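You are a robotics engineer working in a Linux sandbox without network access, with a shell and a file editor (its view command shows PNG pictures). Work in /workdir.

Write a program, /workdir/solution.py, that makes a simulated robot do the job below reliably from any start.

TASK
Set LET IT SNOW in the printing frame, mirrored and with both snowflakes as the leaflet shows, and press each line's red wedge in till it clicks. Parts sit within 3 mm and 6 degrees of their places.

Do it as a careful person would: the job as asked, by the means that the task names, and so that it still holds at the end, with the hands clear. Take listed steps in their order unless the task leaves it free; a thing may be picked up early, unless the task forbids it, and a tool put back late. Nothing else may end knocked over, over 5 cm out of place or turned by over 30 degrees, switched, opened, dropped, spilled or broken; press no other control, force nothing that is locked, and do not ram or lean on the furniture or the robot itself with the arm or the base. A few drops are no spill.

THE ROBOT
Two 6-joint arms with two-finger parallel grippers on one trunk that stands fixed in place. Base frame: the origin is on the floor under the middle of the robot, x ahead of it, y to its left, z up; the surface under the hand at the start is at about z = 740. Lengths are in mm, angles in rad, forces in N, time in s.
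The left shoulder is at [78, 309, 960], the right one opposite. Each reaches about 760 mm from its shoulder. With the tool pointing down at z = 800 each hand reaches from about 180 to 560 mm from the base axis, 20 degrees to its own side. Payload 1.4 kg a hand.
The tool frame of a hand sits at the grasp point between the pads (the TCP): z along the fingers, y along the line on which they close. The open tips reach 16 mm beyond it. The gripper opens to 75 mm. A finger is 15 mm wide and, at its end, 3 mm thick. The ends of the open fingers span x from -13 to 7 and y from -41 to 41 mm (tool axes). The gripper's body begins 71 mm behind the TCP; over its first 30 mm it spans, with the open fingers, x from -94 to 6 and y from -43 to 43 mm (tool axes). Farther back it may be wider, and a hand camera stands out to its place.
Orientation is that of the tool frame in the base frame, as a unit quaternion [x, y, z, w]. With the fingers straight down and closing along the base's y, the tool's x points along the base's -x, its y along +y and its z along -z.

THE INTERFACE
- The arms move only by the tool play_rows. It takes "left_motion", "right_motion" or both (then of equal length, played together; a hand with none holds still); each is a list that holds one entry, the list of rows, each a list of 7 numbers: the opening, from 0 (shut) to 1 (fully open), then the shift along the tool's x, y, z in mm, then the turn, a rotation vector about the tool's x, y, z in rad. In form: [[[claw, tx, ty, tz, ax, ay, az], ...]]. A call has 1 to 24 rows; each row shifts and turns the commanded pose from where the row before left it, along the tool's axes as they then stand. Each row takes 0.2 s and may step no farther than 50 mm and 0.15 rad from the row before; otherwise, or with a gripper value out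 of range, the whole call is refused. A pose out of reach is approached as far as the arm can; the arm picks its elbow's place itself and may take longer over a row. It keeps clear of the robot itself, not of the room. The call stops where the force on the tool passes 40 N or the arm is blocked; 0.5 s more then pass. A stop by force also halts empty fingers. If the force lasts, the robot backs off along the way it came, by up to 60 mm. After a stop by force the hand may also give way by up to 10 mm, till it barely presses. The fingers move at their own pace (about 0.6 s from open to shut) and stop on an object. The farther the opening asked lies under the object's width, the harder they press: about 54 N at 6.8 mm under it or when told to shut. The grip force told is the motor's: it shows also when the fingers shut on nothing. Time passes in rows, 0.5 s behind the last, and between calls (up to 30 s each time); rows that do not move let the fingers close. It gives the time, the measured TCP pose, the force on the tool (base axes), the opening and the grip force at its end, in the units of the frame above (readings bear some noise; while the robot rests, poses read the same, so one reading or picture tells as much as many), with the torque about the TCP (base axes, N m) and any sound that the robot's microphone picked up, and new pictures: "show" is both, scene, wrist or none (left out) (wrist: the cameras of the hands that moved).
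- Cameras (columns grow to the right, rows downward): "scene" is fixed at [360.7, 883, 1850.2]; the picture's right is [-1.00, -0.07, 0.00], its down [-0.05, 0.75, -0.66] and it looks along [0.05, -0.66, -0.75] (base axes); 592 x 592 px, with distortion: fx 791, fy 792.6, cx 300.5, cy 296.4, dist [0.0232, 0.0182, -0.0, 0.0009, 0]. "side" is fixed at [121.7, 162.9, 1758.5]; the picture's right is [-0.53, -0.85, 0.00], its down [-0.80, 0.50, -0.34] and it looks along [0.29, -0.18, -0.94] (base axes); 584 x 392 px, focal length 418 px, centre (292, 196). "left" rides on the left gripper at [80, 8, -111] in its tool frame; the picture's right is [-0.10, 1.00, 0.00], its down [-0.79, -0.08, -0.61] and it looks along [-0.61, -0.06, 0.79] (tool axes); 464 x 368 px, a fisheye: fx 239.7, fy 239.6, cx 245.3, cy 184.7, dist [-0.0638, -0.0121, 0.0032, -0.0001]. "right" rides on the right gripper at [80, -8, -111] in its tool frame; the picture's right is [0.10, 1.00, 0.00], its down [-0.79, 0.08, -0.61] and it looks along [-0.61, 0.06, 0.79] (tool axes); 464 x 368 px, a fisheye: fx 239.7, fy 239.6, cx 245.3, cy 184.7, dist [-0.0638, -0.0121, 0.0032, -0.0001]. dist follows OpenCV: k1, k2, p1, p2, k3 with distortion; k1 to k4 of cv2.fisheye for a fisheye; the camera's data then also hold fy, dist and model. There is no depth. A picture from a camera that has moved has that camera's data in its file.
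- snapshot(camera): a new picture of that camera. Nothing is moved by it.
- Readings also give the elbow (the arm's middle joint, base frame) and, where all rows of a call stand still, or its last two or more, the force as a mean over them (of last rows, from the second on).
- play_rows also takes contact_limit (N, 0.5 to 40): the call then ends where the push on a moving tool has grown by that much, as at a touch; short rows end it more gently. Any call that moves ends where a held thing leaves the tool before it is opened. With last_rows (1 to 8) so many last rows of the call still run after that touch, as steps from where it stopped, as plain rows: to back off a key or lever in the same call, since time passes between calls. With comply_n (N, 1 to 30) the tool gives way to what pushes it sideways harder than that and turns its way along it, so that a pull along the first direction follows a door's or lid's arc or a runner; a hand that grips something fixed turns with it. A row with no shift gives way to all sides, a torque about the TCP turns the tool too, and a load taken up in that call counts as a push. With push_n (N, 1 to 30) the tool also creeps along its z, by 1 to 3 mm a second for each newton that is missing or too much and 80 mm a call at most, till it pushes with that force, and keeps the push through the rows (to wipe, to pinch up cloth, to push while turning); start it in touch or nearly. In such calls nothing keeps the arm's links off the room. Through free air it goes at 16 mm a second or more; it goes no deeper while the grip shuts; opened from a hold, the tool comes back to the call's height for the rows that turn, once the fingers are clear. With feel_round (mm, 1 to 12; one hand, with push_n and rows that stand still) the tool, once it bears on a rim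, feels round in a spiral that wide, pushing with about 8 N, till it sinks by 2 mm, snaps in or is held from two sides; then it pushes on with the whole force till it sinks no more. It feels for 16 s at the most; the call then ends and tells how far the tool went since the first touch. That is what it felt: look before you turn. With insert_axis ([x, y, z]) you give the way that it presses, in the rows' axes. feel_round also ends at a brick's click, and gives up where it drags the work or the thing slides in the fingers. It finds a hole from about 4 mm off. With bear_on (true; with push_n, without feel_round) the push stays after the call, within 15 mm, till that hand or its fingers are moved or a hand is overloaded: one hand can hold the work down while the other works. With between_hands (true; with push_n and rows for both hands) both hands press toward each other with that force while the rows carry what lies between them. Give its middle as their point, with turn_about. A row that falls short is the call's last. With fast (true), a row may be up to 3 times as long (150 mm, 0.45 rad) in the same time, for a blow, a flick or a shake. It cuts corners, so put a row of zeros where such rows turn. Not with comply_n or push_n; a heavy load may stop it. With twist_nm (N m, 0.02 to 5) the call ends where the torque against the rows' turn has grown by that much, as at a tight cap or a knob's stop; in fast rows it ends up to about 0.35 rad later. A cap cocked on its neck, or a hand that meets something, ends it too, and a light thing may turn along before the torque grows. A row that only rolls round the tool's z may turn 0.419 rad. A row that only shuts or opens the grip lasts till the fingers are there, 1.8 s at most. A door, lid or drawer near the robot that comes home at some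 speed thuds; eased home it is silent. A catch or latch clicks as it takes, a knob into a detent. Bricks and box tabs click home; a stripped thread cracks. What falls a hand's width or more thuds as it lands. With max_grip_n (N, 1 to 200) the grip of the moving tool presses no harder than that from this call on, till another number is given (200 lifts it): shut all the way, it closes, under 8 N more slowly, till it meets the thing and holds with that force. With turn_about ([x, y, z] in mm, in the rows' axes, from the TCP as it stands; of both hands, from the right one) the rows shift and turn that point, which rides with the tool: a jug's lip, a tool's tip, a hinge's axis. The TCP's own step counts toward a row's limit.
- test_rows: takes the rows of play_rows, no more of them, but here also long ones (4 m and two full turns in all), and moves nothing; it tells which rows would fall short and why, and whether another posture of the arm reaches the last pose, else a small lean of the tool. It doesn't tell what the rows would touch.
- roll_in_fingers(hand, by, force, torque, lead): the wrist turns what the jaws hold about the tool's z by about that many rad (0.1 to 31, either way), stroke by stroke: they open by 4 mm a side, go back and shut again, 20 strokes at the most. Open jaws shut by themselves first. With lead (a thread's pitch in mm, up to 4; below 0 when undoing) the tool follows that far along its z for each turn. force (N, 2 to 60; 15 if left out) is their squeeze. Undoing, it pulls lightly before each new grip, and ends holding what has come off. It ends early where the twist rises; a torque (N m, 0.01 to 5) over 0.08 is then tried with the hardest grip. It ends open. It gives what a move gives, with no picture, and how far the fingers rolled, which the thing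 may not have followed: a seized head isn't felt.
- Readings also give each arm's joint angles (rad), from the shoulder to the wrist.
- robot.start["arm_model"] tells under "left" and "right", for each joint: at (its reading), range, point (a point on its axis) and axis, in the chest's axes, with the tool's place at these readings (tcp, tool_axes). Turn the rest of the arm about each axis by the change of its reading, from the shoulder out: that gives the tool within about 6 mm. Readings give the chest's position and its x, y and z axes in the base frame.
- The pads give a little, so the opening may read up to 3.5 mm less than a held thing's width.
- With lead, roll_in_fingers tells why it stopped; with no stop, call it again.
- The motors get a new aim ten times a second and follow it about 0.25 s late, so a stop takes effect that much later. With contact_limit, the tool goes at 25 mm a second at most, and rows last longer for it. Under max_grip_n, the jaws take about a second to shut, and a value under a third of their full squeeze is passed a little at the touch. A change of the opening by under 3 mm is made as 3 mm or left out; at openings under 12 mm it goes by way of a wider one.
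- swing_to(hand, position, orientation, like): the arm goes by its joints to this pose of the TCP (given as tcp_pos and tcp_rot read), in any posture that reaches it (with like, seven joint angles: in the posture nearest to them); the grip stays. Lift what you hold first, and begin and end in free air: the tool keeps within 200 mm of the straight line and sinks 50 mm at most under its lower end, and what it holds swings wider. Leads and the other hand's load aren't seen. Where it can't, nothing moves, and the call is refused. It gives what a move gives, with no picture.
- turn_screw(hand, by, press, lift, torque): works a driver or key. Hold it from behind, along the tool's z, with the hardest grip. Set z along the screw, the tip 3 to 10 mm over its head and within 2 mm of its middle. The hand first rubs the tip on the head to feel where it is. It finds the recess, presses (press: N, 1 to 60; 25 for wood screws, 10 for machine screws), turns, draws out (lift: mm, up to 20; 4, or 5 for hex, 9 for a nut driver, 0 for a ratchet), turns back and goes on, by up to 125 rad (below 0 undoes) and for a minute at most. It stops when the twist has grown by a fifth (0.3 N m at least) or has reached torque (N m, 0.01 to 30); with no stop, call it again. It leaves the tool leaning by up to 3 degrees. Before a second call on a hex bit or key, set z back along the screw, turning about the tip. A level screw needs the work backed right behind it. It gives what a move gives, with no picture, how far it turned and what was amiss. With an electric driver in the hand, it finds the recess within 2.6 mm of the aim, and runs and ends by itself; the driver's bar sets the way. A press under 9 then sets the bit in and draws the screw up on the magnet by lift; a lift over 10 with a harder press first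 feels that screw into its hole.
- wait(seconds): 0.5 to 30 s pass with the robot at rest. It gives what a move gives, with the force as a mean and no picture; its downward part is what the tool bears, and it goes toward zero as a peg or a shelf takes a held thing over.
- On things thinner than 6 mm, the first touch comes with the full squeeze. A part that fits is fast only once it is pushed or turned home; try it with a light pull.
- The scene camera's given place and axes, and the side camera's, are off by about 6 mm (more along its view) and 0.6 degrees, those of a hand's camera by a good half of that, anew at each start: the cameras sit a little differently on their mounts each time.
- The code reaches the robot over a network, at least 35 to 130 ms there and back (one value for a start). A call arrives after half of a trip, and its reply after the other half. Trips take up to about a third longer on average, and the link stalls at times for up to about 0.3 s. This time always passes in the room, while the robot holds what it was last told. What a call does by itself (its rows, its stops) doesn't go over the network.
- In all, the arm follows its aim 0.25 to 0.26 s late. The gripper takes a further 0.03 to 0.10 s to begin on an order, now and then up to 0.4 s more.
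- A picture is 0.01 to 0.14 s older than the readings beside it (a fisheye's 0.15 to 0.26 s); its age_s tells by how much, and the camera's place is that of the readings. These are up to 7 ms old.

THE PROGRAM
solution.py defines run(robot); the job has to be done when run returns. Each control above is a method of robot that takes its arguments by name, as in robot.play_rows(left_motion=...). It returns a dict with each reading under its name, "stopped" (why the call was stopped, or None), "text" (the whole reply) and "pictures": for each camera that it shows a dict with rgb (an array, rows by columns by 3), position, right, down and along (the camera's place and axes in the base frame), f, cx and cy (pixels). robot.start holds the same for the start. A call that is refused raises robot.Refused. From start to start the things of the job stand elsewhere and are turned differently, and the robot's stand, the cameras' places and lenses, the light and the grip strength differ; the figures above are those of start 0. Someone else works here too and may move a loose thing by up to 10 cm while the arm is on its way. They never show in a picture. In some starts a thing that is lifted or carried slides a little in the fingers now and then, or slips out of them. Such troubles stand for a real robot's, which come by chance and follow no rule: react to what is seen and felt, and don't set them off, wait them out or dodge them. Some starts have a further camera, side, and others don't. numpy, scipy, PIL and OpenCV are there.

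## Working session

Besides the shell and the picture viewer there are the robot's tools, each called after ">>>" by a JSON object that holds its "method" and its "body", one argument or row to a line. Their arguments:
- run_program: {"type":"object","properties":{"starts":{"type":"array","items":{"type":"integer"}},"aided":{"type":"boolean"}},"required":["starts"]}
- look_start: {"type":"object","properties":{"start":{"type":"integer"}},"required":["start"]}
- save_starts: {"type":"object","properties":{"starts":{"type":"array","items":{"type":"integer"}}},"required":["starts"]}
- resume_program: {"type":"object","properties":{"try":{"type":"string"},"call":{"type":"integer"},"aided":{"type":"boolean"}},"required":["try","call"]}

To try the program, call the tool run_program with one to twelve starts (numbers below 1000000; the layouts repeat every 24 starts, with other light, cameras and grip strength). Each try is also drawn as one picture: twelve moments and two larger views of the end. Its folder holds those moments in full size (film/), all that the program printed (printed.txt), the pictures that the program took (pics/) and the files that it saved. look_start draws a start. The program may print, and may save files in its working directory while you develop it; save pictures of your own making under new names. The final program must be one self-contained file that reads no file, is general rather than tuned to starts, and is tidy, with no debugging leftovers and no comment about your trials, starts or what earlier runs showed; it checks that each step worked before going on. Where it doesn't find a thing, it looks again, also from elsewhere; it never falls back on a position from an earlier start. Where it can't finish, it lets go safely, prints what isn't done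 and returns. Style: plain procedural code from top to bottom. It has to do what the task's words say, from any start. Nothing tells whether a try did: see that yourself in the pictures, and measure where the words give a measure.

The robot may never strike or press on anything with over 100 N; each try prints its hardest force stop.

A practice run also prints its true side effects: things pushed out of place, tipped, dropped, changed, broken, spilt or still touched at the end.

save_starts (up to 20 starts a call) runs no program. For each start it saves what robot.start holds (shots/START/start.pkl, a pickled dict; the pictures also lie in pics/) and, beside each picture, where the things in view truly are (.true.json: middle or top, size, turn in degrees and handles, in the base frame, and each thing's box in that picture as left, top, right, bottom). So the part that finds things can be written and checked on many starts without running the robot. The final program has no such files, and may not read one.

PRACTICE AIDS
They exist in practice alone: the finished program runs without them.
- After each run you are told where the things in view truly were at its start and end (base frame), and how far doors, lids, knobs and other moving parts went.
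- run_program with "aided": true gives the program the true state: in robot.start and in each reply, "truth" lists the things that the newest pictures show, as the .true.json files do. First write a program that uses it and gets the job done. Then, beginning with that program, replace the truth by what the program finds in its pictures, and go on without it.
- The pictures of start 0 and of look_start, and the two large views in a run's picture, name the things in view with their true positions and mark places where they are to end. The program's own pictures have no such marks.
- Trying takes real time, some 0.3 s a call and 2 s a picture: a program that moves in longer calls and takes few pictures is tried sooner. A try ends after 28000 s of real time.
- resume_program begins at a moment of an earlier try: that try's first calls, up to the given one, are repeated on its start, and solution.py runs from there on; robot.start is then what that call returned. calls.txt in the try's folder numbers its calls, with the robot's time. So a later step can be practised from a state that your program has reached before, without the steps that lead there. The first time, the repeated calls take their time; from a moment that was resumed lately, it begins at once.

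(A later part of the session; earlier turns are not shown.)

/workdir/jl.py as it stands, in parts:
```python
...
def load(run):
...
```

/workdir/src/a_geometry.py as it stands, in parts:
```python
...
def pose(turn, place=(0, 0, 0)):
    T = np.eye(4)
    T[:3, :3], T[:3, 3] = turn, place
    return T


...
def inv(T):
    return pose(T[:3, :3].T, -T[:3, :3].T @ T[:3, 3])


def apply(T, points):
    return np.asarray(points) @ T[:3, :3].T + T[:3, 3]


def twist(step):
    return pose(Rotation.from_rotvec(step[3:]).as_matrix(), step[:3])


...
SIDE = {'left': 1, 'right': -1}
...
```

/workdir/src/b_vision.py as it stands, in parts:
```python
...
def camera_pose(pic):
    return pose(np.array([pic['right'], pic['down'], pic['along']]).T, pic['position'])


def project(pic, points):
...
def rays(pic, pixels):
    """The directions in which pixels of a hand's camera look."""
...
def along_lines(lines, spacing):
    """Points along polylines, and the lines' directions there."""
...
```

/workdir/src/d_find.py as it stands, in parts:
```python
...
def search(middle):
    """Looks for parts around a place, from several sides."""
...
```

View /workdir/runs/019_start61/pics/000_scene.png

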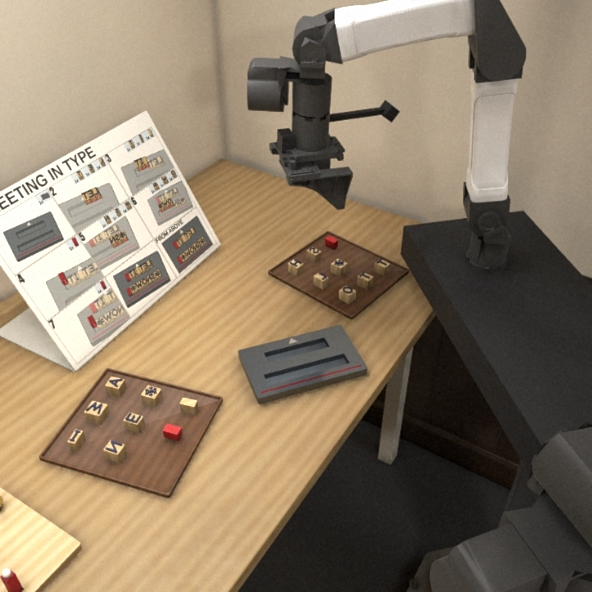

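View /workdir/runs/019_start61/pics/000_side.png

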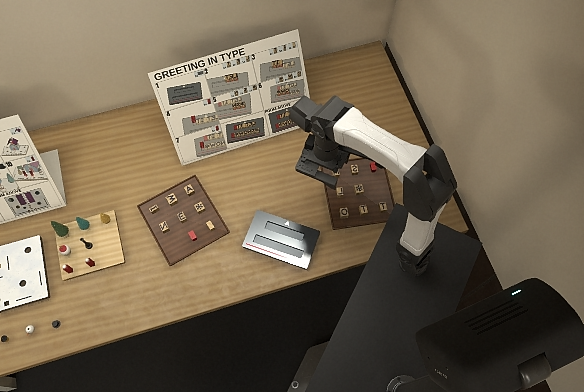

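```bash
cd /workdir && cat ts.py | head -30; cat > tshelf.py <<'E'
from ts import *
C=pickle.load(open('runs/019_start61/log.pkl','rb'))
st,LOG,CS=C
P={c['n']:c for c in CS}
s=2664/2576
pts={276:(386,274),278:(1234-858.7,336),282:(2086-1717.3,379),302:(374,891-503),316:(1251-858.7,835-503),332:(2093-1717.3,891-503)}
A=[];b=[]
for n,(u,v) in pts.items():
    c=[c for c in CS if c['n']==n and c['kind']=='T'][0]
    pic=c['pic'];px=np.array([u*s/2+20,v*s/2])
    d=rays(pic,px[None])[0] if 'rays' in globals() else None
    T=camera_pose(pic)
    w=T[:3,:3]@d;w/=np.linalg.norm(w)
    M=np.eye(3)-np.outer(w,w);A.append(M);b.append(M@T[:3,3])
    print(n,T[:3,3],w, [T[:3,3]+w*(z-T[2,3])/w[2] for z in (880,893)])
print(np.linalg.lstsq(np.vstack(A),np.hstack(b),rcond=None))
E
sed -n 1,90p src/b_vision.py
```

```text
import os;os.environ['OMP_NUM_THREADS']='1'
exec(open('src/a_geometry.py').read()+open('src/b_vision.py').read())
import pickle,json,glob,time,sys
np.set_printoptions(precision=2,suppress=True,linewidth=170)
def start(s): return pickle.load(open(f'shots/{s}/start.pkl','rb'))
def truth(s):
    T={}
    for f in glob.glob(f'shots/{s}/pics/*.true.json'):
        for t in json.load(open(f))['things']: T[(t['name'],tuple(t['centre']))]=t
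    return list(T.values())
if __name__=='__main__':
    ims=[]
    for s in range(24):
        pic=start(s)['pictures']['scene'];x,y=np.meshgrid(np.arange(900,130,-5.),np.arange(650,-750,-5.),indexing='ij')
        P=apply(inv(camera_pose(pic)),np.stack([x,y,0*x+750],-1));im=sample(pic['rgb'],project(pic,P));cv2.putText(im,str(s),(3,14),0,.5,(0,255,255));ims.append(im)
    cv2.imwrite('v/a.png',np.vstack([np.hstack(ims[i:i+4]) for i in range(0,24,4)])[...,::-1])
# ---------------------------------------------------------------- cameras

def camera_pose(pic):
    return pose(np.array([pic['right'], pic['down'], pic['along']]).T, pic['position'])


def project(pic, points):
    x, y, z = points[..., 0], points[..., 1], points[..., 2]
    k = pic.get('dist', (0, 0, 0, 0, 0))
    if pic.get('model') == 'fisheye':
        r = np.hypot(x, y) + 1e-9
        t = np.minimum(np.arctan2(r, z), 1.6)
        scale = t * np.polyval([k[3], k[2], k[1], k[0], 1], t * t) / r
        a, b = x * scale, y * scale
    else:
        a, b = x / z, y / z
        r2 = a * a + b * b
        scale = np.polyval([k[4], k[1], k[0], 1], r2)
        a, b = (a * scale + 2 * k[2] * a * b + k[3] * (r2 + 2 * a * a),
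                b * scale + 2 * k[3] * a * b + k[2] * (r2 + 2 * b * b))
    return np.stack([pic['cx'] + pic['f'] * a, pic['cy'] + pic.get('fy', pic['f']) * b], -1)


def rays(pic, pixels):
    """The directions in which pixels of a hand's camera look."""
    a, b = (pixels[..., 0] - pic['cx']) / pic['f'], (pixels[..., 1] - pic['cy']) / pic['fy']
    r = np.hypot(a, b) + 1e-9
    k, t = pic['dist'], np.linspace(0, 1.6, 400)
    t = np.interp(r, t * np.polyval([k[3], k[2], k[1], k[0], 1], t * t), t)
    return np.stack([a / r * np.sin(t), b / r * np.sin(t), np.cos(t)], -1)


def sample(image, pixels, how=cv2.INTER_CUBIC):
    return cv2.remap(image, pixels[..., 0].astype(np.float32), pixels[..., 1].astype(np.float32), how)


def flow(pic, T, points):
    """How the points' pixels move as their owner, at T in the camera's axes, shifts and turns."""
    now = project(pic, apply(T, points))
    return np.stack([(project(pic, apply(T @ twist(s), points)) - now) / 1e-4 for s in np.eye(6) * 1e-4], -1)


def along_lines(lines, spacing):
    """Points along polylines, and the lines' directions there."""
    points, directions = [], []
    for line in lines:
        line = np.array(line, float)
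        for a, b in zip(line[:-1], line[1:]):
            length = np.linalg.norm(b - a)
            n = max(2, int(length / spacing))
            points.append(a + np.outer((np.arange(n) + 0.5) / n, b - a))
            directions.append(np.tile((b - a) / length, (n, 1)))
    return np.vstack(points), np.vstack(directions)


def edge_axes(pic, T, points, directions):
    """Pixels of edge points, with unit vectors along and across the edge."""
    pixels = project(pic, apply(T, points))
    along = project(pic, apply(T, points + 0.1 * directions)) - pixels
    along /= np.linalg.norm(along, axis=1, keepdims=True) + 1e-9
    return pixels, along, along[:, ::-1] * [-1, 1]


def profiles(image, pixels, along, across, offsets):
    line = pixels[:, None] + offsets[:, None] * across[:, None]
    return sum(sample(image, line + k * along[:, None]) for k in (-1.5, -0.5, 0.5, 1.5)) / 4


# ---------------------------------------------------------------- the fingers in a hand's picture

def finger_outline(opening, side):
    y = opening / 2
    return np.array([(6, y + 20.5, -44), (6, y + 7.5, -12.85), (6, y + 2.7, 13.8), (6, y, 13.8), (-7.4, y, 13.8),
                     (-49.2, y + 1.9, -36)]) * [1, side, 1]


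def fit_mount(shots, mount):
    """Where the camera truly sits on the tool, and its blur, from (picture, opening) pairs that show the fingers."""
    prior = 1 / np.array([2.5, 2.5, 4.5, 0.005, 0.005, 0.005]) ** 2
    error = np.zeros(6)
    for reach in (12, 8, 4, 3, 2, 2):
        offsets = np.arange(-4 * reach - 20, 4 * reach + 21) / 4
        slopes, misses, weights, widths = [], [], [], []
        for pic, opening in shots:
            points, directions = along_lines([finger_outline(opening, -1)[::-1], finger_outline(opening, 1)], 3)
            view = inv(mount @ twist(error))
            pixels, along, across = edge_axes(pic, view, points, directions)
            grey = profiles(pic['rgb'].astype(np.float32).mean(2), pixels, along / 2, across, offsets)
            rise = gaussian_filter1d(grey, 3, axis=1, order=1)
            rough = (rise / (grey + 20))[:, 20:-20].argmax(1) + 20
```

```bash
cd /workdir && python tshelf.py; cat > tshelf2.py <<'E'
from ts import *
from scipy.optimize import least_squares
st=pickle.load(open('runs/019_start61/log.pkl','rb'))[0]
sc,sd=st['pictures']['scene'],st['pictures']['side']
def pr(pic,p): return project(pic,apply(inv(camera_pose(pic)),p))
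for nm,a,b in (('front right top',(403,227),(397,205)),('back right',(523,212),(481,240))):
    r=least_squares(lambda p:np.r_[pr(sc,p)-a,pr(sd,p)-b],[100,-400,890]);print(nm,r.x,r.fun)
r=least_squares(lambda p:np.r_[pr(sc,p)-(402,255),(p[0]-160)*.05],[100,-400,890]);print(r.x)
for z in (893,):
  for px in ((403,227),(470,343),(540,442),(523,212)):
    r=least_squares(lambda p:pr(sc,np.r_[p,z])-px,[100,-400]);print(px,r.x)
E
python tshelf2.py; grep -h "robot's body" runs/01[6-9]_*/trace.txt | wc -l; grep -c "robot's body" runs/01[6-9]_*/trace.txt | grep -v ':0'
```

```text
276 [ 158.2 -408.8  943.4] [ 0.08 -0.26 -0.96] [array([ 163.34, -425.64,  880.  ]), array([ 162.29, -422.19,  893.  ])]
278 [ 156.  -407.5  919. ] [ 0.14 -0.36 -0.92] [array([ 161.78, -422.93,  880.  ]), array([ 159.85, -417.79,  893.  ])]
282 [ 156.6 -409.6  899.5] [ 0.19 -0.45 -0.87] [array([ 160.8, -419.7,  880. ]), array([ 158.  , -412.97,  893.  ])]
302 [ 156.2 -409.7  898.7] [ 0.21 -0.45 -0.87] [array([ 160.75, -419.41,  880.  ]), array([ 157.59, -412.66,  893.  ])]
316 [ 140.4 -388.9  928.5] [ 0.28 -0.49 -0.82] [array([ 156.93, -417.87,  880.  ]), array([ 152.5 , -410.11,  893.  ])]
332 [ 155.8 -409.9  899. ] [ 0.21 -0.45 -0.87] [array([ 160.32, -419.75,  880.  ]), array([ 157.23, -413.01,  893.  ])]
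(array([ 165.62, -431.91,  856.5 ]), array([1.73]), np.int32(3), array([2.45, 2.43, 0.27]))
front right top [ 160.98 -420.93  862.89] [ 0.08  0.04 -0.06 -0.11]
back right [ -76.11 -424.72  860.96] [-2.86 -1.27  1.67  3.9 ]
[ 160.   -412.91  804.94]
(403, 227) [ 179.64 -378.83]
(470, 343) [189.43 -77.54]
(540, 442) [180.47 102.69]
(523, 212) [ -48.27 -374.62]
35
runs/017_start35/trace.txt:1
runs/018_start37/trace.txt:19
runs/019_start59/trace.txt:1
runs/019_start61/trace.txt:14
```

```bash
cd /workdir && cat > tshelf3.py <<'E'
from ts import *
import re
def rp(r,h): return pose(Rotation.from_quat(r[h+'_tcp_rot']).as_matrix(), r[h+'_tcp_pos'])
def dist(p):
    d=np.stack([p[...,0]-160,abs(p[...,1])-420,abs(p[...,2]-830)-30],-1)
    return np.linalg.norm(np.maximum(d,0),axis=-1)+np.minimum(d.max(-1),0)
body=along_lines([[(-94,-43,-71),(6,-43,-71),(6,43,-71),(-94,43,-71),(-94,-43,-71)],[(-94,-43,-101),(6,-43,-101),(6,43,-101),(-94,43,-101),(-94,-43,-101)]],10)[0]
sight=np.outer(np.linspace(0,1,12),[80,0,-111])
for run in ('017_start35','018_start37','019_start59','019_start61'):
    st,LOG,CS=pickle.load(open(f'runs/{run}/log.pkl','rb'))
    aim={h:rp(st,h) for h in SIDE};mn=[]
    for i,(n,kw,r) in enumerate(LOG):
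        if n=='swing_to': aim[kw['hand']]=pose(Rotation.from_quat(kw['orientation']).as_matrix(),kw['position'])
        for h in SIDE:
            if h+'_motion' in kw:
                T=aim[h];Ts=[]
                for row in kw[h+'_motion'][0]: T=T@twist(np.array(row[1:]));Ts.append(T)
                if n=='play_rows': aim[h]=T
                m=re.search(r"row (\d+): the arm would meet the robot's body; short by ([\d.]+) mm and ([\d.]+)",r['text'])
                f=lambda T:(dist(apply(T,[80,8*SIDE[h],-111])),dist(apply(T,body)).min(),dist(apply(T,sight)).min())
                if m:
                    k=int(m.group(1))-1;print(run,i,k+1,len(Ts),m.group(2),m.group(3),np.array(f(Ts[k])),apply(Ts[k],[80,8*SIDE[h],-111]),Ts[k][:3,3],np.array(f(Ts[k-1])))
                elif n=='test_rows' and 'short' not in r['text']: mn+= [f(T) for T in Ts]
    mn=np.array(mn);print('ok',mn[np.argsort(mn[:,0])[:3]].round(0).tolist(),mn[np.argsort(mn[:,1])[:3]].round(0).tolist())
E
python tshelf3.py
```

```text
017_start35 252 3 5 14.0 0.07 [134.22  36.69  48.34] [ 283.44 -346.06  912.69] [ 208.34 -409.85  817.42] [146.15  45.97  71.12]
ok [[46.0, 104.0, 44.0], [53.0, 63.0, 44.0], [60.0, 34.0, 32.0]] [[60.0, 34.0, 32.0], [83.0, 38.0, 34.0], [96.0, 46.0, 36.0]]
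018_start37 279 4 6 22.0 0.175 [115.99  29.4   43.87] [ 253.58 -400.15  928.53] [ 190.82 -451.22  817.91] [125.44  34.21  57.62]
018_start37 280 4 6 25.0 0.227 [110.21  29.16  43.27] [ 231.82 -416.33  943.6 ] [ 188.9  -452.2   818.48] [120.48  29.32  54.74]
018_start37 281 4 6 20.0 0.157 [122.04  32.52  44.32] [ 269.55 -388.13  913.79] [ 192.42 -450.21  819.01] [129.67  40.95  57.51]
018_start37 282 4 6 13.0 0.105 [127.39  35.45  44.63] [ 281.73 -378.77  897.55] [ 193.75 -449.2   819.54] [133.96  47.64  58.51]
018_start37 287 3 6 5.0 0.0 [89.82 11.96 37.8 ] [ 145.14 -485.4   921.57] [ 183.09 -449.92  794.74] [93.85 15.94 37.97]
018_start37 292 2 20 4.0 0.087 [100.99  35.21  27.91] [ 134.04 -473.28  945.8 ] [ 180.46 -440.91  820.97] [102.64  33.15  31.54]
018_start37 294 3 3 8.0 0.017 [96.21 63.79 27.71] [ 155.58 -405.44  956.21] [ 191.95 -445.49  830.28] [104.09  70.11  30.34]
018_start37 306 1 3 9.0 0.035 [34.58 51.51  9.6 ] [ 153.11 -412.22  894.58] [ 196.9  -440.89  767.91] [38.82 54.59  6.98]
018_start37 307 8 8 8.0 0.017 [78.47 58.5  21.73] [ 148.75 -414.55  938.47] [ 187.11 -455.32  813.37] [87.21 63.2  26.1 ]
018_start37 308 3 3 6.0 0.0 [82.63 59.39 23.22] [ 148.74 -412.92  942.63] [ 187.32 -454.02  817.7 ] [91.28 64.45 26.44]
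018_start37 310 1 20 4.0 0.087 [81.55 56.8  22.33] [ 151.9  -407.42  941.55] [ 189.54 -450.05  816.85] [92.24 21.49 46.46]
018_start37 317 1 5 10.0 0.017 [92.44 17.1  35.98] [ 145.39 -482.07  928.5 ] [ 183.75 -447.47  801.55] [88.02 17.13 39.98]
018_start37 318 3 3 5.0 0.0 [91.28 17.7  39.54] [ 148.18 -484.69  924.4 ] [ 188.86 -448.31  798.67] [96.94 22.96 40.56]
018_start37 321 2 4 5.0 0.052 [107.56  30.55  40.62] [ 127.75 -500.86  930.94] [ 188.38 -449.81  819.12] [110.19  35.54  39.54]
018_start37 323 2 21 6.0 0.105 [101.7   37.27  27.07] [ 131.11 -471.13  947.92] [ 179.92 -440.78  823.49] [104.77  36.17  32.16]
018_start37 325 3 3 7.0 0.017 [77.77 49.16 14.73] [ 137.92 -384.84  937.77] [ 189.37 -445.14  825.95] [85.1  54.3  17.77]
018_start37 327 1 19 3.0 0.087 [76.5  46.16 16.6 ] [ 141.15 -380.17  936.5 ] [ 191.3  -442.19  825.03] [87.17 13.4  40.18]
018_start37 328 1 3 12.0 0.017 [96.29 23.83 38.58] [ 207.78 -396.72  943.6 ] [ 182.95 -457.89  823.49] [90.07 16.39 39.78]
018_start37 329 1 3 10.0 0.017 [99.29 26.76 38.15] [ 208.11 -395.31  946.85] [ 183.18 -456.89  826.97] [93.   19.59 39.64]
ok [[-18.0, -29.0, -26.0], [-7.0, -5.0, -21.0], [-4.0, -29.0, -16.0]] [[-4.0, -29.0, -16.0], [16.0, -29.0, -26.0], [-18.0, -29.0, -26.0]]
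019_start59 253 3 6 15.0 0.087 [134.26  36.5   48.57] [ 283.48 -345.95  912.71] [ 208.57 -409.49  817.13] [147.56  46.71  74.28]
ok [[39.0, 98.0, 37.0], [41.0, 49.0, 31.0], [45.0, 103.0, 43.0]] [[52.0, 22.0, 17.0], [60.0, 34.0, 32.0], [83.0, 38.0, 34.0]]
019_start61 268 4 7 23.0 0.192 [116.36  29.11  44.29] [ 254.42 -399.87  928.02] [ 191.53 -451.11  817.54] [125.59  34.    56.96]
019_start61 269 4 7 25.0 0.209 [110.7   28.99  43.73] [ 232.99 -416.09  943.22] [ 189.84 -451.97  818.18] [121.26  29.44  55.56]
019_start61 270 4 7 19.0 0.157 [122.3   32.27  44.74] [ 270.1  -387.88  913.23] [ 192.96 -450.25  818.66] [131.1   42.62  61.37]
019_start61 271 4 7 13.0 0.105 [127.56  35.36  45.08] [ 282.07 -378.59  897.03] [ 194.17 -449.41  819.29] [135.14  50.01  62.35]
019_start61 272 6 6 5.0 0.0 [65.95  8.05 25.06] [ 141.61 -472.24  900.25] [ 181.38 -435.57  774.32] [75.2  17.94 39.89]
019_start61 289 4 4 7.0 0.0 [116.15  74.48  29.65] [ 185.59 -361.45  973.29] [ 181.8  -441.56  862.14] [118.62  77.03  43.29]
019_start61 290 3 4 2.0 0.087 [110.69  72.38  38.12] [ 197.   -351.4   964.32] [ 192.44 -442.33  861.87] [113.59  79.76  40.51]
019_start61 312 3 6 10.0 0.192 [107.49  30.47  40.42] [ 128.46 -500.75  930.94] [ 188.56 -449.38  818.99] [103.97  49.19  34.9 ]
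019_start61 383 6 6 9.0 0.0 [ 10.08   8.21 -16.09] [ 119.21 -360.97  870.08] [ 180.56 -437.28  774.18] [10.08 22.19 -9.58]
019_start61 413 3 6 16.0 0.314 [108.55  30.49  40.65] [ 112.54 -512.73  916.43] [ 187.19 -450.32  819.91] [101.03  46.76  36.59]
019_start61 489 4 6 9.0 0.0 [ 15.46  11.56 -10.58] [ 119.87 -360.28  875.46] [ 189.54 -447.95  796.43] [39.33 27.98  0.87]
019_start61 533 4 7 16.0 0.332 [109.01  29.61  40.17] [ 100.17 -521.33  900.17] [ 185.98 -450.63  820.02] [98.53 45.05 37.53]
019_start61 710 3 7 5.0 0.14 [96.91 42.55 37.7 ] [  78.02 -511.77  891.14] [ 185.26 -449.49  832.79] [101.38  81.61  35.14]
019_start61 762 3 8 28.0 0.262 [30.22 32.43  0.25] [ 117.92 -343.8   890.22] [ 189.54 -446.73  834.89] [87.2  70.69 33.21]
ok [[25.0, 22.0, -6.0], [25.0, 37.0, -1.0], [25.0, 22.0, -6.0]] [[25.0, 22.0, -7.0], [25.0, 22.0, -7.0], [25.0, 22.0, -7.0]]
```

```bash
cd /workdir && cat > tshelf4.py <<'E'
from ts import *
import re
def rp(r,h): return pose(Rotation.from_quat(r[h+'_tcp_rot']).as_matrix(), r[h+'_tcp_pos'])
SHELF=(160,420,860)
half=[(0,25,16),(6,30,-13),(-25,30,-13),(6,43,-44),(-22,43,-44),(-50,43,-40),(-50,14,-40),(6,43,-71),(-44,43,-71),(-94,43,-71),(-94,14,-71),(100,20,-100),(65,20,-95),(45,10,-62),(25,10,-35)]
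HULL=np.array([(x,s*y,z) for x,y,z in half for s in (1,-1)])
def room(T): 
    d=(abs(apply(T,HULL))-SHELF).max(-1);return d.min(),HULL[d.argmin()]
bad=[];ok=[]
for run in sorted(glob.glob('runs/01[789]_*')):
    st,LOG,CS=pickle.load(open(f'{run}/log.pkl','rb'))
    aim={h:rp(st,h) for h in SIDE};mn=[];lost=False
    for i,(n,kw,r) in enumerate(LOG):
        if n=='swing_to': aim[kw['hand']]=pose(Rotation.from_quat(kw['orientation']).as_matrix(),kw['position']);lost=False
        for h in SIDE:
            if h+'_motion' in kw:
                T=aim[h];Ts=[]
                for row in kw[h+'_motion'][0]: T=T@twist(np.array(row[1:]));Ts.append(T)
                if n=='play_rows':
                    aim[h]=T
                    if r['stopped'] or 'out of reach' in r['text']: aim[h]=rp(r,h);lost=True
                    elif not lost: mn.append(room(rp(r,h))[0])
                m=re.search(r"row (\d+): the arm would meet the robot's body; short by ([\d.]+) mm and ([\d.]+)",r['text'])
                if m and not lost and n=='test_rows':
                    k=int(m.group(1))-1;print(run,i,k+1,len(Ts),m.group(2),m.group(3),room(Ts[k]),Ts[k][:3,3],round(room(Ts[-2])[0]))
    print(run,'min played',np.sort(mn)[:4])
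E
python tshelf4.py
```

```text
runs/017_start25 min played [ 87.78  88.37 101.98 102.14]
runs/017_start27 min played [87.71 88.11 94.84 94.94]
runs/017_start28 min played [40.94 43.3  45.07 45.17]
runs/017_start30 min played [67.04 67.76 67.95 68.04]
runs/017_start31 min played [76.18 76.26 76.36 76.62]
runs/017_start33 min played [79.32 86.55 88.75 99.08]
runs/017_start34 min played [ 87.3   87.6   99.85 101.14]
runs/017_start35 252 3 5 14.0 0.07 (np.float64(8.051783588447847), array([-50, -43, -40])) [ 208.34 -409.85  817.42] -10
runs/017_start35 min played [17.29 17.58 18.41 18.52]
runs/017_start36 min played [86.53 88.23 88.4  89.88]
runs/017_start38 min played [60.12 61.89 62.09 63.38]
runs/017_start39 min played [ 87.58  88.6   98.83 100.18]
runs/017_start40 min played [ 87.66  87.96  99.7  100.4 ]
runs/018_start24 min played [ 86.94  87.71 101.42 101.57]
runs/018_start25 min played [ 87.67  88.21 100.95 101.16]
runs/018_start37 279 4 6 22.0 0.175 (np.float64(8.278821263291888), array([-22, -43, -44])) [ 190.82 -451.22  817.91] 8
runs/018_start37 280 4 6 25.0 0.227 (np.float64(3.6483481304086354), array([  6, -43, -44])) [ 188.9  -452.2   818.48] 3
runs/018_start37 281 4 6 20.0 0.157 (np.float64(6.321263391098455), array([-22, -43, -44])) [ 192.42 -450.21  819.01] 2
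runs/018_start37 282 4 6 13.0 0.105 (np.float64(8.129936727218706), array([-22, -43, -44])) [ 193.75 -449.2   819.54] 4
runs/018_start37 321 2 4 5.0 0.052 (np.float64(3.352317813214995), array([  6,  43, -44])) [ 188.38 -449.81  819.12] 0
runs/018_start37 min played [4.25 6.02 6.16 7.03]
runs/018_start41 min played [15.56 15.81 18.67 18.82]
runs/018_start42 min played [26.64 26.64 26.71 26.87]
runs/018_start43 min played [32.23 33.64 34.14 34.17]
runs/018_start44 min played [63.16 67.33 67.77 68.25]
runs/018_start45 min played [41.23 41.83 43.48 43.88]
runs/018_start47 min played [42.58 44.45 44.91 44.95]
runs/018_start50 min played [44.08 44.2  44.32 46.8 ]
runs/018_start53 min played [68.59 68.76 69.75 70.03]
runs/018_start56 min played [87.87 89.08 98.93 99.58]
runs/019_start44 min played [54.44 56.19 56.23 56.55]
runs/019_start49 min played [ 88.89  89.19 101.45 101.79]
runs/019_start51 min played [87.26 88.4  94.56 94.8 ]
runs/019_start52 min played [42.51 42.69 42.84 43.31]
runs/019_start54 min played [67.43 68.33 68.41 68.44]
runs/019_start55 min played [86.33 88.43 98.41 98.62]
runs/019_start57 min played [79.76 87.6  88.   99.44]
runs/019_start58 min played [ 87.47  87.62 100.86 101.64]
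runs/019_start59 253 3 6 15.0 0.087 (np.float64(7.732081622314013), array([-50, -43, -40])) [ 208.57 -409.49  817.13] -9
runs/019_start59 min played [17.72 18.39 18.85 19.34]
runs/019_start60 min played [87.55 88.54 91.73 93.63]
runs/019_start61 268 4 7 23.0 0.192 (np.float64(8.274143976145695), array([-22, -43, -44])) [ 191.53 -451.11  817.54] 8
runs/019_start61 269 4 7 25.0 0.209 (np.float64(3.5787021527680167), array([  6, -43, -44])) [ 189.84 -451.97  818.18] 2
runs/019_start61 270 4 7 19.0 0.157 (np.float64(6.022933152216183), array([-22, -43, -44])) [ 192.96 -450.25  818.66] 2
runs/019_start61 271 4 7 13.0 0.105 (np.float64(7.872012755736932), array([-22, -43, -44])) [ 194.17 -449.41  819.29] 3
runs/019_start61 272 6 6 5.0 0.0 (np.float64(0.13848480236853788), array([  6,  43, -44])) [ 181.38 -435.57  774.32] 10
runs/019_start61 289 4 4 7.0 0.0 (np.float64(15.563802997736047), array([  6, -30, -13])) [ 181.8  -441.56  862.14] 23
runs/019_start61 290 3 4 2.0 0.087 (np.float64(14.463023933014142), array([  6, -30, -13])) [ 192.44 -442.33  861.87] 14
runs/019_start61 312 3 6 10.0 0.192 (np.float64(3.2809056937971945), array([  6,  43, -44])) [ 188.56 -449.38  818.99] 0
runs/019_start61 383 6 6 9.0 0.0 (np.float64(-18.452565305589246), array([ 45, -10, -62])) [ 180.56 -437.28  774.18] -9
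runs/019_start61 413 3 6 16.0 0.314 (np.float64(2.9201510948986424), array([  6,  43, -44])) [ 187.19 -450.32  819.91] 3
runs/019_start61 489 4 6 9.0 0.0 (np.float64(-14.114200971752894), array([ 45, -10, -62])) [ 189.54 -447.95  796.43] -23
runs/019_start61 533 4 7 16.0 0.332 (np.float64(6.926663222783361), array([  6,  43, -44])) [ 185.98 -450.63  820.02] 7
runs/019_start61 710 3 7 5.0 0.14 (np.float64(7.60554079069334), array([  6,  30, -13])) [ 185.26 -449.49  832.79] 0
runs/019_start61 762 3 8 28.0 0.262 (np.float64(0.5813227641934304), array([ 25, -10, -35])) [ 189.54 -446.73  834.89] -59
runs/019_start61 min played [7.41 7.99 8.21 8.29]
runs/019_start62 min played [60.7  62.95 63.81 77.03]
```

```bash
cd /workdir && cat src/d_find.py
```

```text
# ---------------------------------------------------------------- finding the things

def camera_of(hand):
    return tool(hand) @ ARMS[hand]['mount']


def levelled(T, z):
    return pose(rz(heading(T)), (T[0, 3], T[1, 3], z))


def apart(A, B):
    return np.hypot(*(A[:2, 3] - B[:2, 3]))


def plates():
    return [name for name, thing in THINGS.items() if thing['kind'] in ('frame', 'tray') and thing['where'] == 'loose']


def loose_parts():
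    return [name for name, thing in THINGS.items() if thing['kind'] in WIDTH and thing['where'] == 'loose']


def outside(name, points):
    """How far points are outside the outline of the frame, a tray or a part; below zero inside."""
    kind = THINGS[name]['kind']
    half = FRAME[:2] if kind == 'frame' else TRAY[:2] if kind == 'tray' else (WIDTH[kind] / 2, DEPTH / 2)
    return (abs(apply(inv(place_of(name)), points)[..., :2]) - half).max(-1)


def cargo(name):
    return [part for part in loose_parts() if outside(name, place_of(part)[:3, 3]) < 0]


def floor_at(point):
    """The height at which a part stands there."""
    for name in plates():
        if outside(name, point) < 0:
            return TABLE + (FRAME[2] if name == 'frame' else TRAY[2] - TRAY_DEPTH)
    return TABLE


def find_plate(hand, pic, name):
    """Searches a hand's picture for the frame or a tray, up to 160 mm from where it was thought to be."""
    thing, was, camera = THINGS[name], place_of(name), camera_of(hand)
    kind, clear = thing['kind'], unhidden(hand, pic, name)
    expected, _, spread = expect(hand, name)
    wide = np.diag([64, 64, spread[2, 2] + 1, spread[3, 3], spread[4, 4], 0.005])
    fits = [fit_plate(pic, clear, kind, expected, wide)] if thing['seen'] else []
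    if not any(fit and fit[2] > 0.8 for fit in fits):
        for T in [T for _, T in find_plates(pic, camera, clear, kind) if apart(T, was) < 160][:2]:
            turn = wrap(2 * (heading(T) - heading(was))) / 2
            other = turn + np.pi if kind == 'frame' else turn - np.copysign(np.pi / 2, turn)
            for t in (turn,) if thing['seen'] and kind == 'frame' else (turn, other):
                fits.append(fit_plate(pic, clear, kind, inv(camera) @ pose(was[:3, :3] @ rz(t), T[:3, 3]), wide))
    fit = max(filter(None, fits), key=lambda fit: fit[2], default=None)
    trace('find', name, [f and round(f[2], 2) for f in fits], fit and (round(surprise(expected, spread, fit[0]), 1), between(expected, fit[0]) * UNITS))
    if fit is None or fit[2] < 0.65:
        return False
    for step in (-5, 5):
        # The top and the foot of an end are easily taken for each other.
        other = fit_plate(pic, clear, kind, fit[0], wide, fit[0] @ shift(step, 0, 0))
        fit = other if other and other[2] > fit[2] + 0.015 else fit
    if thing['seen'] and surprise(expected, spread, fit[0]) > 12:
        unmoved = fit_plate(pic, clear, kind, expected, spread)
        fit = unmoved if unmoved and unmoved[2] > fit[2] - 0.02 else fit
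    if not thing['seen'] or surprise(expected, spread, fit[0]) > 50:
        note(name, kind, levelled(camera @ fit[0], thing['z']), (60, 0.5))
    thing['seen'].add(hand)
    return see_plate(hand, pic, name, fit[0])


def name_part(hand, pic, spot):
    """Reads the part that stands at a spot, and enters it unless it is known so. Gives its name, or None."""
    near = [n for n in loose_parts() if np.hypot(*(place_of(n)[:2, 3] - spot[:2])) < 18]
    foot, camera = np.array([spot[0], spot[1], floor_at(spot)]), camera_of(hand)
    found = identify(pic, camera, unhidden(hand, pic, near[0] if near else None), foot, ARMS[hand]['blur'])
    if found is None:
        return None
    kind, T = found[0], camera @ found[1]
    for name in near:
        if THINGS[name]['kind'] == kind and turned_alike(kind, T, place_of(name)) and see_part(hand, pic, name):
            return name
        THINGS[name]['where'] = 'gone'
    name = kind + str(len(THINGS))
    note(name, kind, levelled(T, foot[2] + height(kind)), (40, 0.4))
    THINGS[name]['stray'] = foot[2] == TABLE
    if not see_part(hand, pic, name):
        THINGS[name]['where'] = 'gone'
        return None
    return name


def take_stock(hand, pic, middle, radius):
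    """Checks the known parts that the picture shows within radius of middle, and reads those that are new."""
    camera = camera_of(hand)

    def in_sight(point):
        return np.hypot(*(point - middle)[:2]) < radius and np.linalg.norm(point - camera[:3, 3]) < 350

    for name in loose_parts():
        shown = share_shown(pic, unhidden(hand, pic, name), THINGS[name]['kind'], part_view(hand, name))
        if in_sight(place_of(name)[:3, 3]) and shown > 0.8 and not see_part(hand, pic, name):
            THINGS[name]['where'] = 'gone'
    for spot in find_spots(pic, camera, unhidden(hand, pic, None), middle):
        known = [name for name, thing in THINGS.items() if thing['kind'] in WIDTH and thing['where'] in ('loose', 'set')]
        if in_sight(spot) and all(outside(name, spot) > 12 for name in known):
            name_part(hand, pic, spot)


def look_at(target, around, hands=SIDE):
    """Points a hand's camera at target, as steeply as it can, from that far around. Gives the hand and its picture."""
    options = []
    for hand in hands:
        way = target - shoulder(hand)
        for tilt in np.arange(-0.1, 0.8, 0.1):
            for distance in (235, 270, 310):
                R = rz(np.arctan2(way[1], way[0]) + around) @ ry(-tilt) @ DOWN
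                T = pose(R, target - R @ (CAMERA + distance * np.array([-0.33, 0, 0.944])))
                cost = strain(hand, T) + 3 * abs(tilt) + distance / 50 + 0.5 * (hand != STATE['working'])
                if cost < 20 and T[2, 3] > 835:
                    options.append((cost, hand, T))
    for _, hand, T in sorted(options, key=lambda option: option[0])[:8]:
        take_turn(hand)
        if can_go(hand, T):
            ARMS[hand]['claw'] = 0.0 if ARMS[hand]['held'] else 1.0
            swing(hand, T)
            return hand, snap(hand)
    return None, None


def look_over(name, hands=SIDE, sides=3):
    """Looks at the frame or a tray from so many sides, and at the parts in a tray. Tells whether it was found."""
    found = False
    for around in (0, 0.7, -0.7)[:sides]:
        hand, pic = look_at(place_of(name)[:3, 3], around, hands)
        if hand and find_plate(hand, pic, name):
            found = True
            if name != 'frame':
                take_stock(hand, pic, place_of(name)[:3, 3], 130)
    return found


def look_out():
    """Takes pictures of the whole table from all cameras. Gives each with its camera's pose and its clear pixels."""
    robot, views = STATE['robot'], []
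    for hand, arm in ARMS.items():
        take_turn(hand)
        shots, tools = [], []
        for turn in (0.8, 0.4, -0.1):
            R = rz(-SIDE[hand] * turn)
            swing(hand, pose(R @ ry(-0.3) @ DOWN, shoulder(hand) + R @ [310, 0, -30]))
            shots.append((snap(hand), arm['opening']))
            tools.append(tool(hand))
        if 'shots' not in arm:
            arm['shots'] = shots + [(robot.start['pictures'][hand], robot.start[hand + '_width'])]
            arm['mount'], arm['blur'] = fit_mount(arm['shots'], arm['mount'])
        for (pic, opening), T in zip(shots, tools):
            views.append((pic, T @ arm['mount'], clear_view(pic, inv(arm['mount']), opening)))
        for name in sorted(set(robot.start['pictures']) - set(SIDE)):
            pic = snap(name)
            views.append((pic, camera_pose(pic), np.ones(pic['rgb'].shape[:2], np.uint8)))
    return views


def likely_plates(views, kind):
    """The places at which most pictures show the frame or a tray, best first."""
    sightings = [(i, score - 0.4, T) for i, view in enumerate(views) for score, T in find_plates(*view, kind)
                 if score > 0.4]
    places = []
    while sightings and len(places) < 4:
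        groups = [[s for s in sightings if apart(s[2], T) < 60] for _, _, T in sightings]
        group = max(groups, key=lambda group: sum(s[1] for s in group))
        middle = np.average([s[2][:3, 3] for s in group], 0, [s[1] ** 2 for s in group])
        trace('likely', kind, middle, round(sum(s[1] for s in group), 2), len(group))
        if sum(s[1] for s in group) < 0.5:
            break
        places.append(pose(max(group, key=lambda s: s[1])[2][:3, :3], middle))
        sightings = [s for s in sightings if apart(s[2], places[-1]) > 130]
    return places


def survey():
    """Finds the frame and both trays with their parts. Tells whether the frame was found."""
    views = look_out()
    for name in plates() + [part for plate in plates() for part in cargo(plate)]:
        THINGS[name]['where'] = 'gone'
    for kind, names in (('frame', ['frame']), ('tray', ['tray 1', 'tray 2'])):
        for T in likely_plates(views, kind):
            if names and all(apart(T, place_of(name)) > 140 for name in plates()):
                note(names[0], kind, T, (30, 0.3))
                THINGS[names[0]]['seen'] = set()
                if look_over(names[0]):
                    names.pop(0)
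                else:
                    THINGS[names[0]]['where'] = 'gone'
        if 'frame' not in plates():
            return False
    for hand in sorted(SIDE, key=lambda hand: hand != STATE['working']):
        if np.linalg.norm(place_of('frame')[:3, 3] - shoulder(hand)) < 690 and hand not in THINGS['frame']['seen']:
            look_over('frame', [hand])
    return True


def search(middle):
    """Looks for parts around a place, from several sides."""
    for around in (0, 0.8, -0.8):
        hand, pic = look_at(np.array([middle[0], middle[1], TABLE + 10]), around)
        if hand:
            for name in plates():
                if outside(name, middle) < 60:
                    find_plate(hand, pic, name)
            take_stock(hand, pic, middle, 170)


def lose(name):
    """Forgets a part that isn't where it should be, and searches around there."""
    was, THINGS[name]['where'] = place_of(name)[:3, 3], 'gone'
    search(was)


def comb(kind):
    """Searches for a missing kind of part: where such parts were last, and then all around the frame and the trays."""
    spots = [place_of(name)[:3, 3] for name in THINGS if (THINGS[name]['kind'], THINGS[name]['where']) == (kind, 'gone')]
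    spots = spots[::-1][:2] + [apply(place_of(name), (x, y, 0)) for name in plates() for x in (-110, 110) for y in (-110, 110)]
    for spot in spots:
        if all(THINGS[name]['kind'] != kind for name in loose_parts()):
            search(spot)
```

```bash
cd /workdir && awk -F'[][]' '$2>=425 && $2<=520' runs/019_start54/trace.txt | grep -v "find\|part " | cut -c1-170 | head -120
```

```text
[425] plate frame ((0.87), (0.4), ([ 0.28, -0.41, -0.49, -0.04, -0.08, -0.09]))
[425] edge [-5.72  0.34  0.93] [0.34 0.01 0.33] F [-0.6  0.5  2.7]
[426] edge [4.4  0.94 1.39] [ 0.3  -0.99  0.18] F [ 2.21  0.69 -0.9 ]
[430] plate frame ((0.85), (0.5), ([ 0.38,  0.66, -0.24,  0.08, -0.03, -0.07]))
[430] ===== pick * *13 left 0.4
[434] ident [460.09 216.26 743.57] [('*', 0.05, 0.8, 90, (1.0)), ('*', 0.05, 0.8, 90, (1.0))]
[436] pick off [  0.23   1.43 -19.06   0.23  -0.01   0.12]
[438] pick off [-0.37 -0.93  0.76 -0.03  0.    0.26]
[439] width 23.2 [ 0.37 -0.    0.76 -0.   -0.    0.  ]
[440] --- deliver 0.2 -1
[443] insert * over -3.5 entry -6.2 tilt 10 [-0.59  0.83  1.23  0.85  0.02  0.77]
[443] held *13 0.01 0.01 -0.2
[443] plate frame ((0.86), (0.1), ([-0.  ,  0.23, -0.28,  0.05, -0.01, -0.05]))
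[445] plate frame ((0.87), (0.9), ([-0.43, -0.11,  0.19,  0.06,  0.01,  0.16]))
[449] held *13 0.04 0.04 -0.2
[449] plate frame ((0.89), (0.1), ([ 0.03, -0.16, -0.2 ,  0.01, -0.02,  0.01]))
[449] edge [-7.    5.57 16.5 ] [8.1  0.2  0.02] F [-0.03  0.2   0.1 ]
[450] edge [-5.72  3.47 10.55] [ 7.92 -0.01  0.12] F [-2.56 -2.18  2.9 ]
[450] RETRY
[455] plate frame ((0.85), (0.8), ([-1.07, -0.14, -0.1 ,  0.11,  0.03,  0.27]))
[455] --- deliver 1.7 -1
[458] insert * over -3.5 entry -5.9 tilt 10 [-0.58  0.83  1.24  0.84  0.02  0.77]
[458] held *13 0.01 0.01 -0.1
[458] plate frame ((0.86), (0.1), ([ 0.03, -0.21, -0.23,  0.01, -0.08,  0.01]))
[460] plate frame ((0.88), (1.8), ([ 0.85,  0.89,  0.08,  0.09, -0.01, -0.13]))
[462] held *13 0.04 0.04 -0.2
[462] plate frame ((0.87), (0.2), ([-0.15,  0.  , -0.24,  0.01,  0.03,  0.02]))
[462] edge [-5.44  4.64 15.29] [ 7.97 -0.15 -0.04] F [-0.28 -0.15 -0.3 ]
[463] edge [-5.33  2.75 10.48] [ 7.86 -0.    0.07] F [-1.75 -2.75  2.5 ]
[463] RETRY
[468] plate frame ((0.82), (0.3), ([-0.6 ,  0.49,  0.15,  0.13,  0.06,  0.11]))
[468] --- deliver 2.4 1
[471] insert * over -3.5 entry -6.0 tilt 10 [-0.65  1.09  0.74  1.28  0.22  0.81]
[471] held *13 0.03 0.03 0.0
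[471] plate frame ((0.82), (0.4), ([-0.42,  0.43,  0.63,  0.08,  0.05, -0.1 ]))
[473] plate frame ((0.85), (0.3), ([ 0.36,  0.12, -0.06,  0.  , -0.03, -0.1 ]))
[475] held *13 0.03 0.03 0.1
[475] plate frame ((0.87), (0.4), ([ 0.47,  0.15,  0.14, -0.  , -0.03, -0.07]))
[475] edge [-6.38  3.4  15.92] [ 7.69  0.28 -0.01] F [-0.38  0.17 -0.5 ]
[476] edge [-5.69  5.01 10.44] [ 8.08 -0.08  0.03] F [-1.82  0.62  3.1 ]
[476] RETRY
[481] plate frame ((0.83), (0.7), ([-0.73, -0.19,  0.15,  0.12, -0.02,  0.25]))
[481] --- deliver 2.5 1
[484] insert * over -3.5 entry -6.1 tilt 10 [-0.65  1.09  0.74  1.29  0.22  0.81]
[484] held *13 0.04 0.04 0.3
[484] plate frame ((0.81), (0.4), ([-0.02,  0.31,  0.64,  0.04,  0.04, -0.17]))
[486] plate frame ((0.83), (0.2), ([ 0.41,  0.11, -0.02, -0.  , -0.03, -0.07]))
[488] held *13 0.04 0.04 0.2
[488] plate frame ((0.88), (0.1), ([-0.08, -0.16,  0.02, -0.01,  0.  , -0.02]))
[488] edge [-5.95  4.09 14.47] [ 7.96 -0.01 -0.08] F [ 1.36 -0.34  0.2 ]
[489] edge [-5.04  5.07 10.41] [ 8.12 -0.19  0.02] F [-1.48  0.26  3.6 ]
[489] RETRY
[494] plate frame ((0.86), (0.4), ([-0.17,  0.5 , -0.07,  0.11,  0.  ,  0.12]))
[494] --- deliver 3.2 -1
[497] insert * over -3.5 entry -6.0 tilt 10 [-0.59  0.83  1.24  0.84  0.02  0.77]
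[497] held *13 0.03 0.03 0.3
[497] plate frame ((0.9), (0.1), ([ 0.08, -0.09, -0.43, -0.01, -0.04, -0.04]))
[499] plate frame ((0.85), (0.3), ([ 0.14,  0.19, -0.03,  0.03, -0.01,  0.04]))
[501] held *13 0.03 0.03 0.1
[501] plate frame ((0.88), (0.2), ([-0.04,  0.29,  0.03,  0.05,  0.04, -0.04]))
[501] edge [-4.92  4.5  13.53] [ 7.91 -0.38  0.16] F [-0.4   0.54  0.2 ]
[502] edge [-4.71  3.58 10.76] [ 7.83 -0.21  0.18] F [-1.33 -2.26  4.7 ]
[502] RETRY
[507] plate frame ((0.81), (0.5), ([-0.74,  0.29,  0.08,  0.14,  0.03,  0.17]))
[507] --- deliver 3.7 0
[510] held *13 0.02 0.02 -0.0
[510] ident [339.48  36.98 747.27] [('L', 0.06, 0.68, -86, (0.89)), ('L', 0.07, 0.64, -66, (0.9)), ('L', 0.05, 0.5, -125, (0.54)), ('H', 0.09, 0.57, 130, (0.37)), ('H', 0
[510] ident [374.78  37.56 736.1 ] [('L', 0.06, 0.65, -83, (1.0)), ('L', 0.06, 0.65, -83, (1.0)), ('L', 0.06, 0.61, -20, (1.0)), ('E', 0.06, 0.59, -84, (1.0)), ('T', 0.06
[512] put [-0.1  0.2  4.5] [-0.81  1.29  1.92  0.35  0.03  0.01]
[513] put [-0.4  0.2  5.4] [-0.56  1.08  1.81  0.3   0.03  0.06]
[514] put [ 0.4 -0.6  8.2] [-0.82  1.28  1.55  0.29  0.1   0.03]
[518] ===== pick * *13 right 0.9
```

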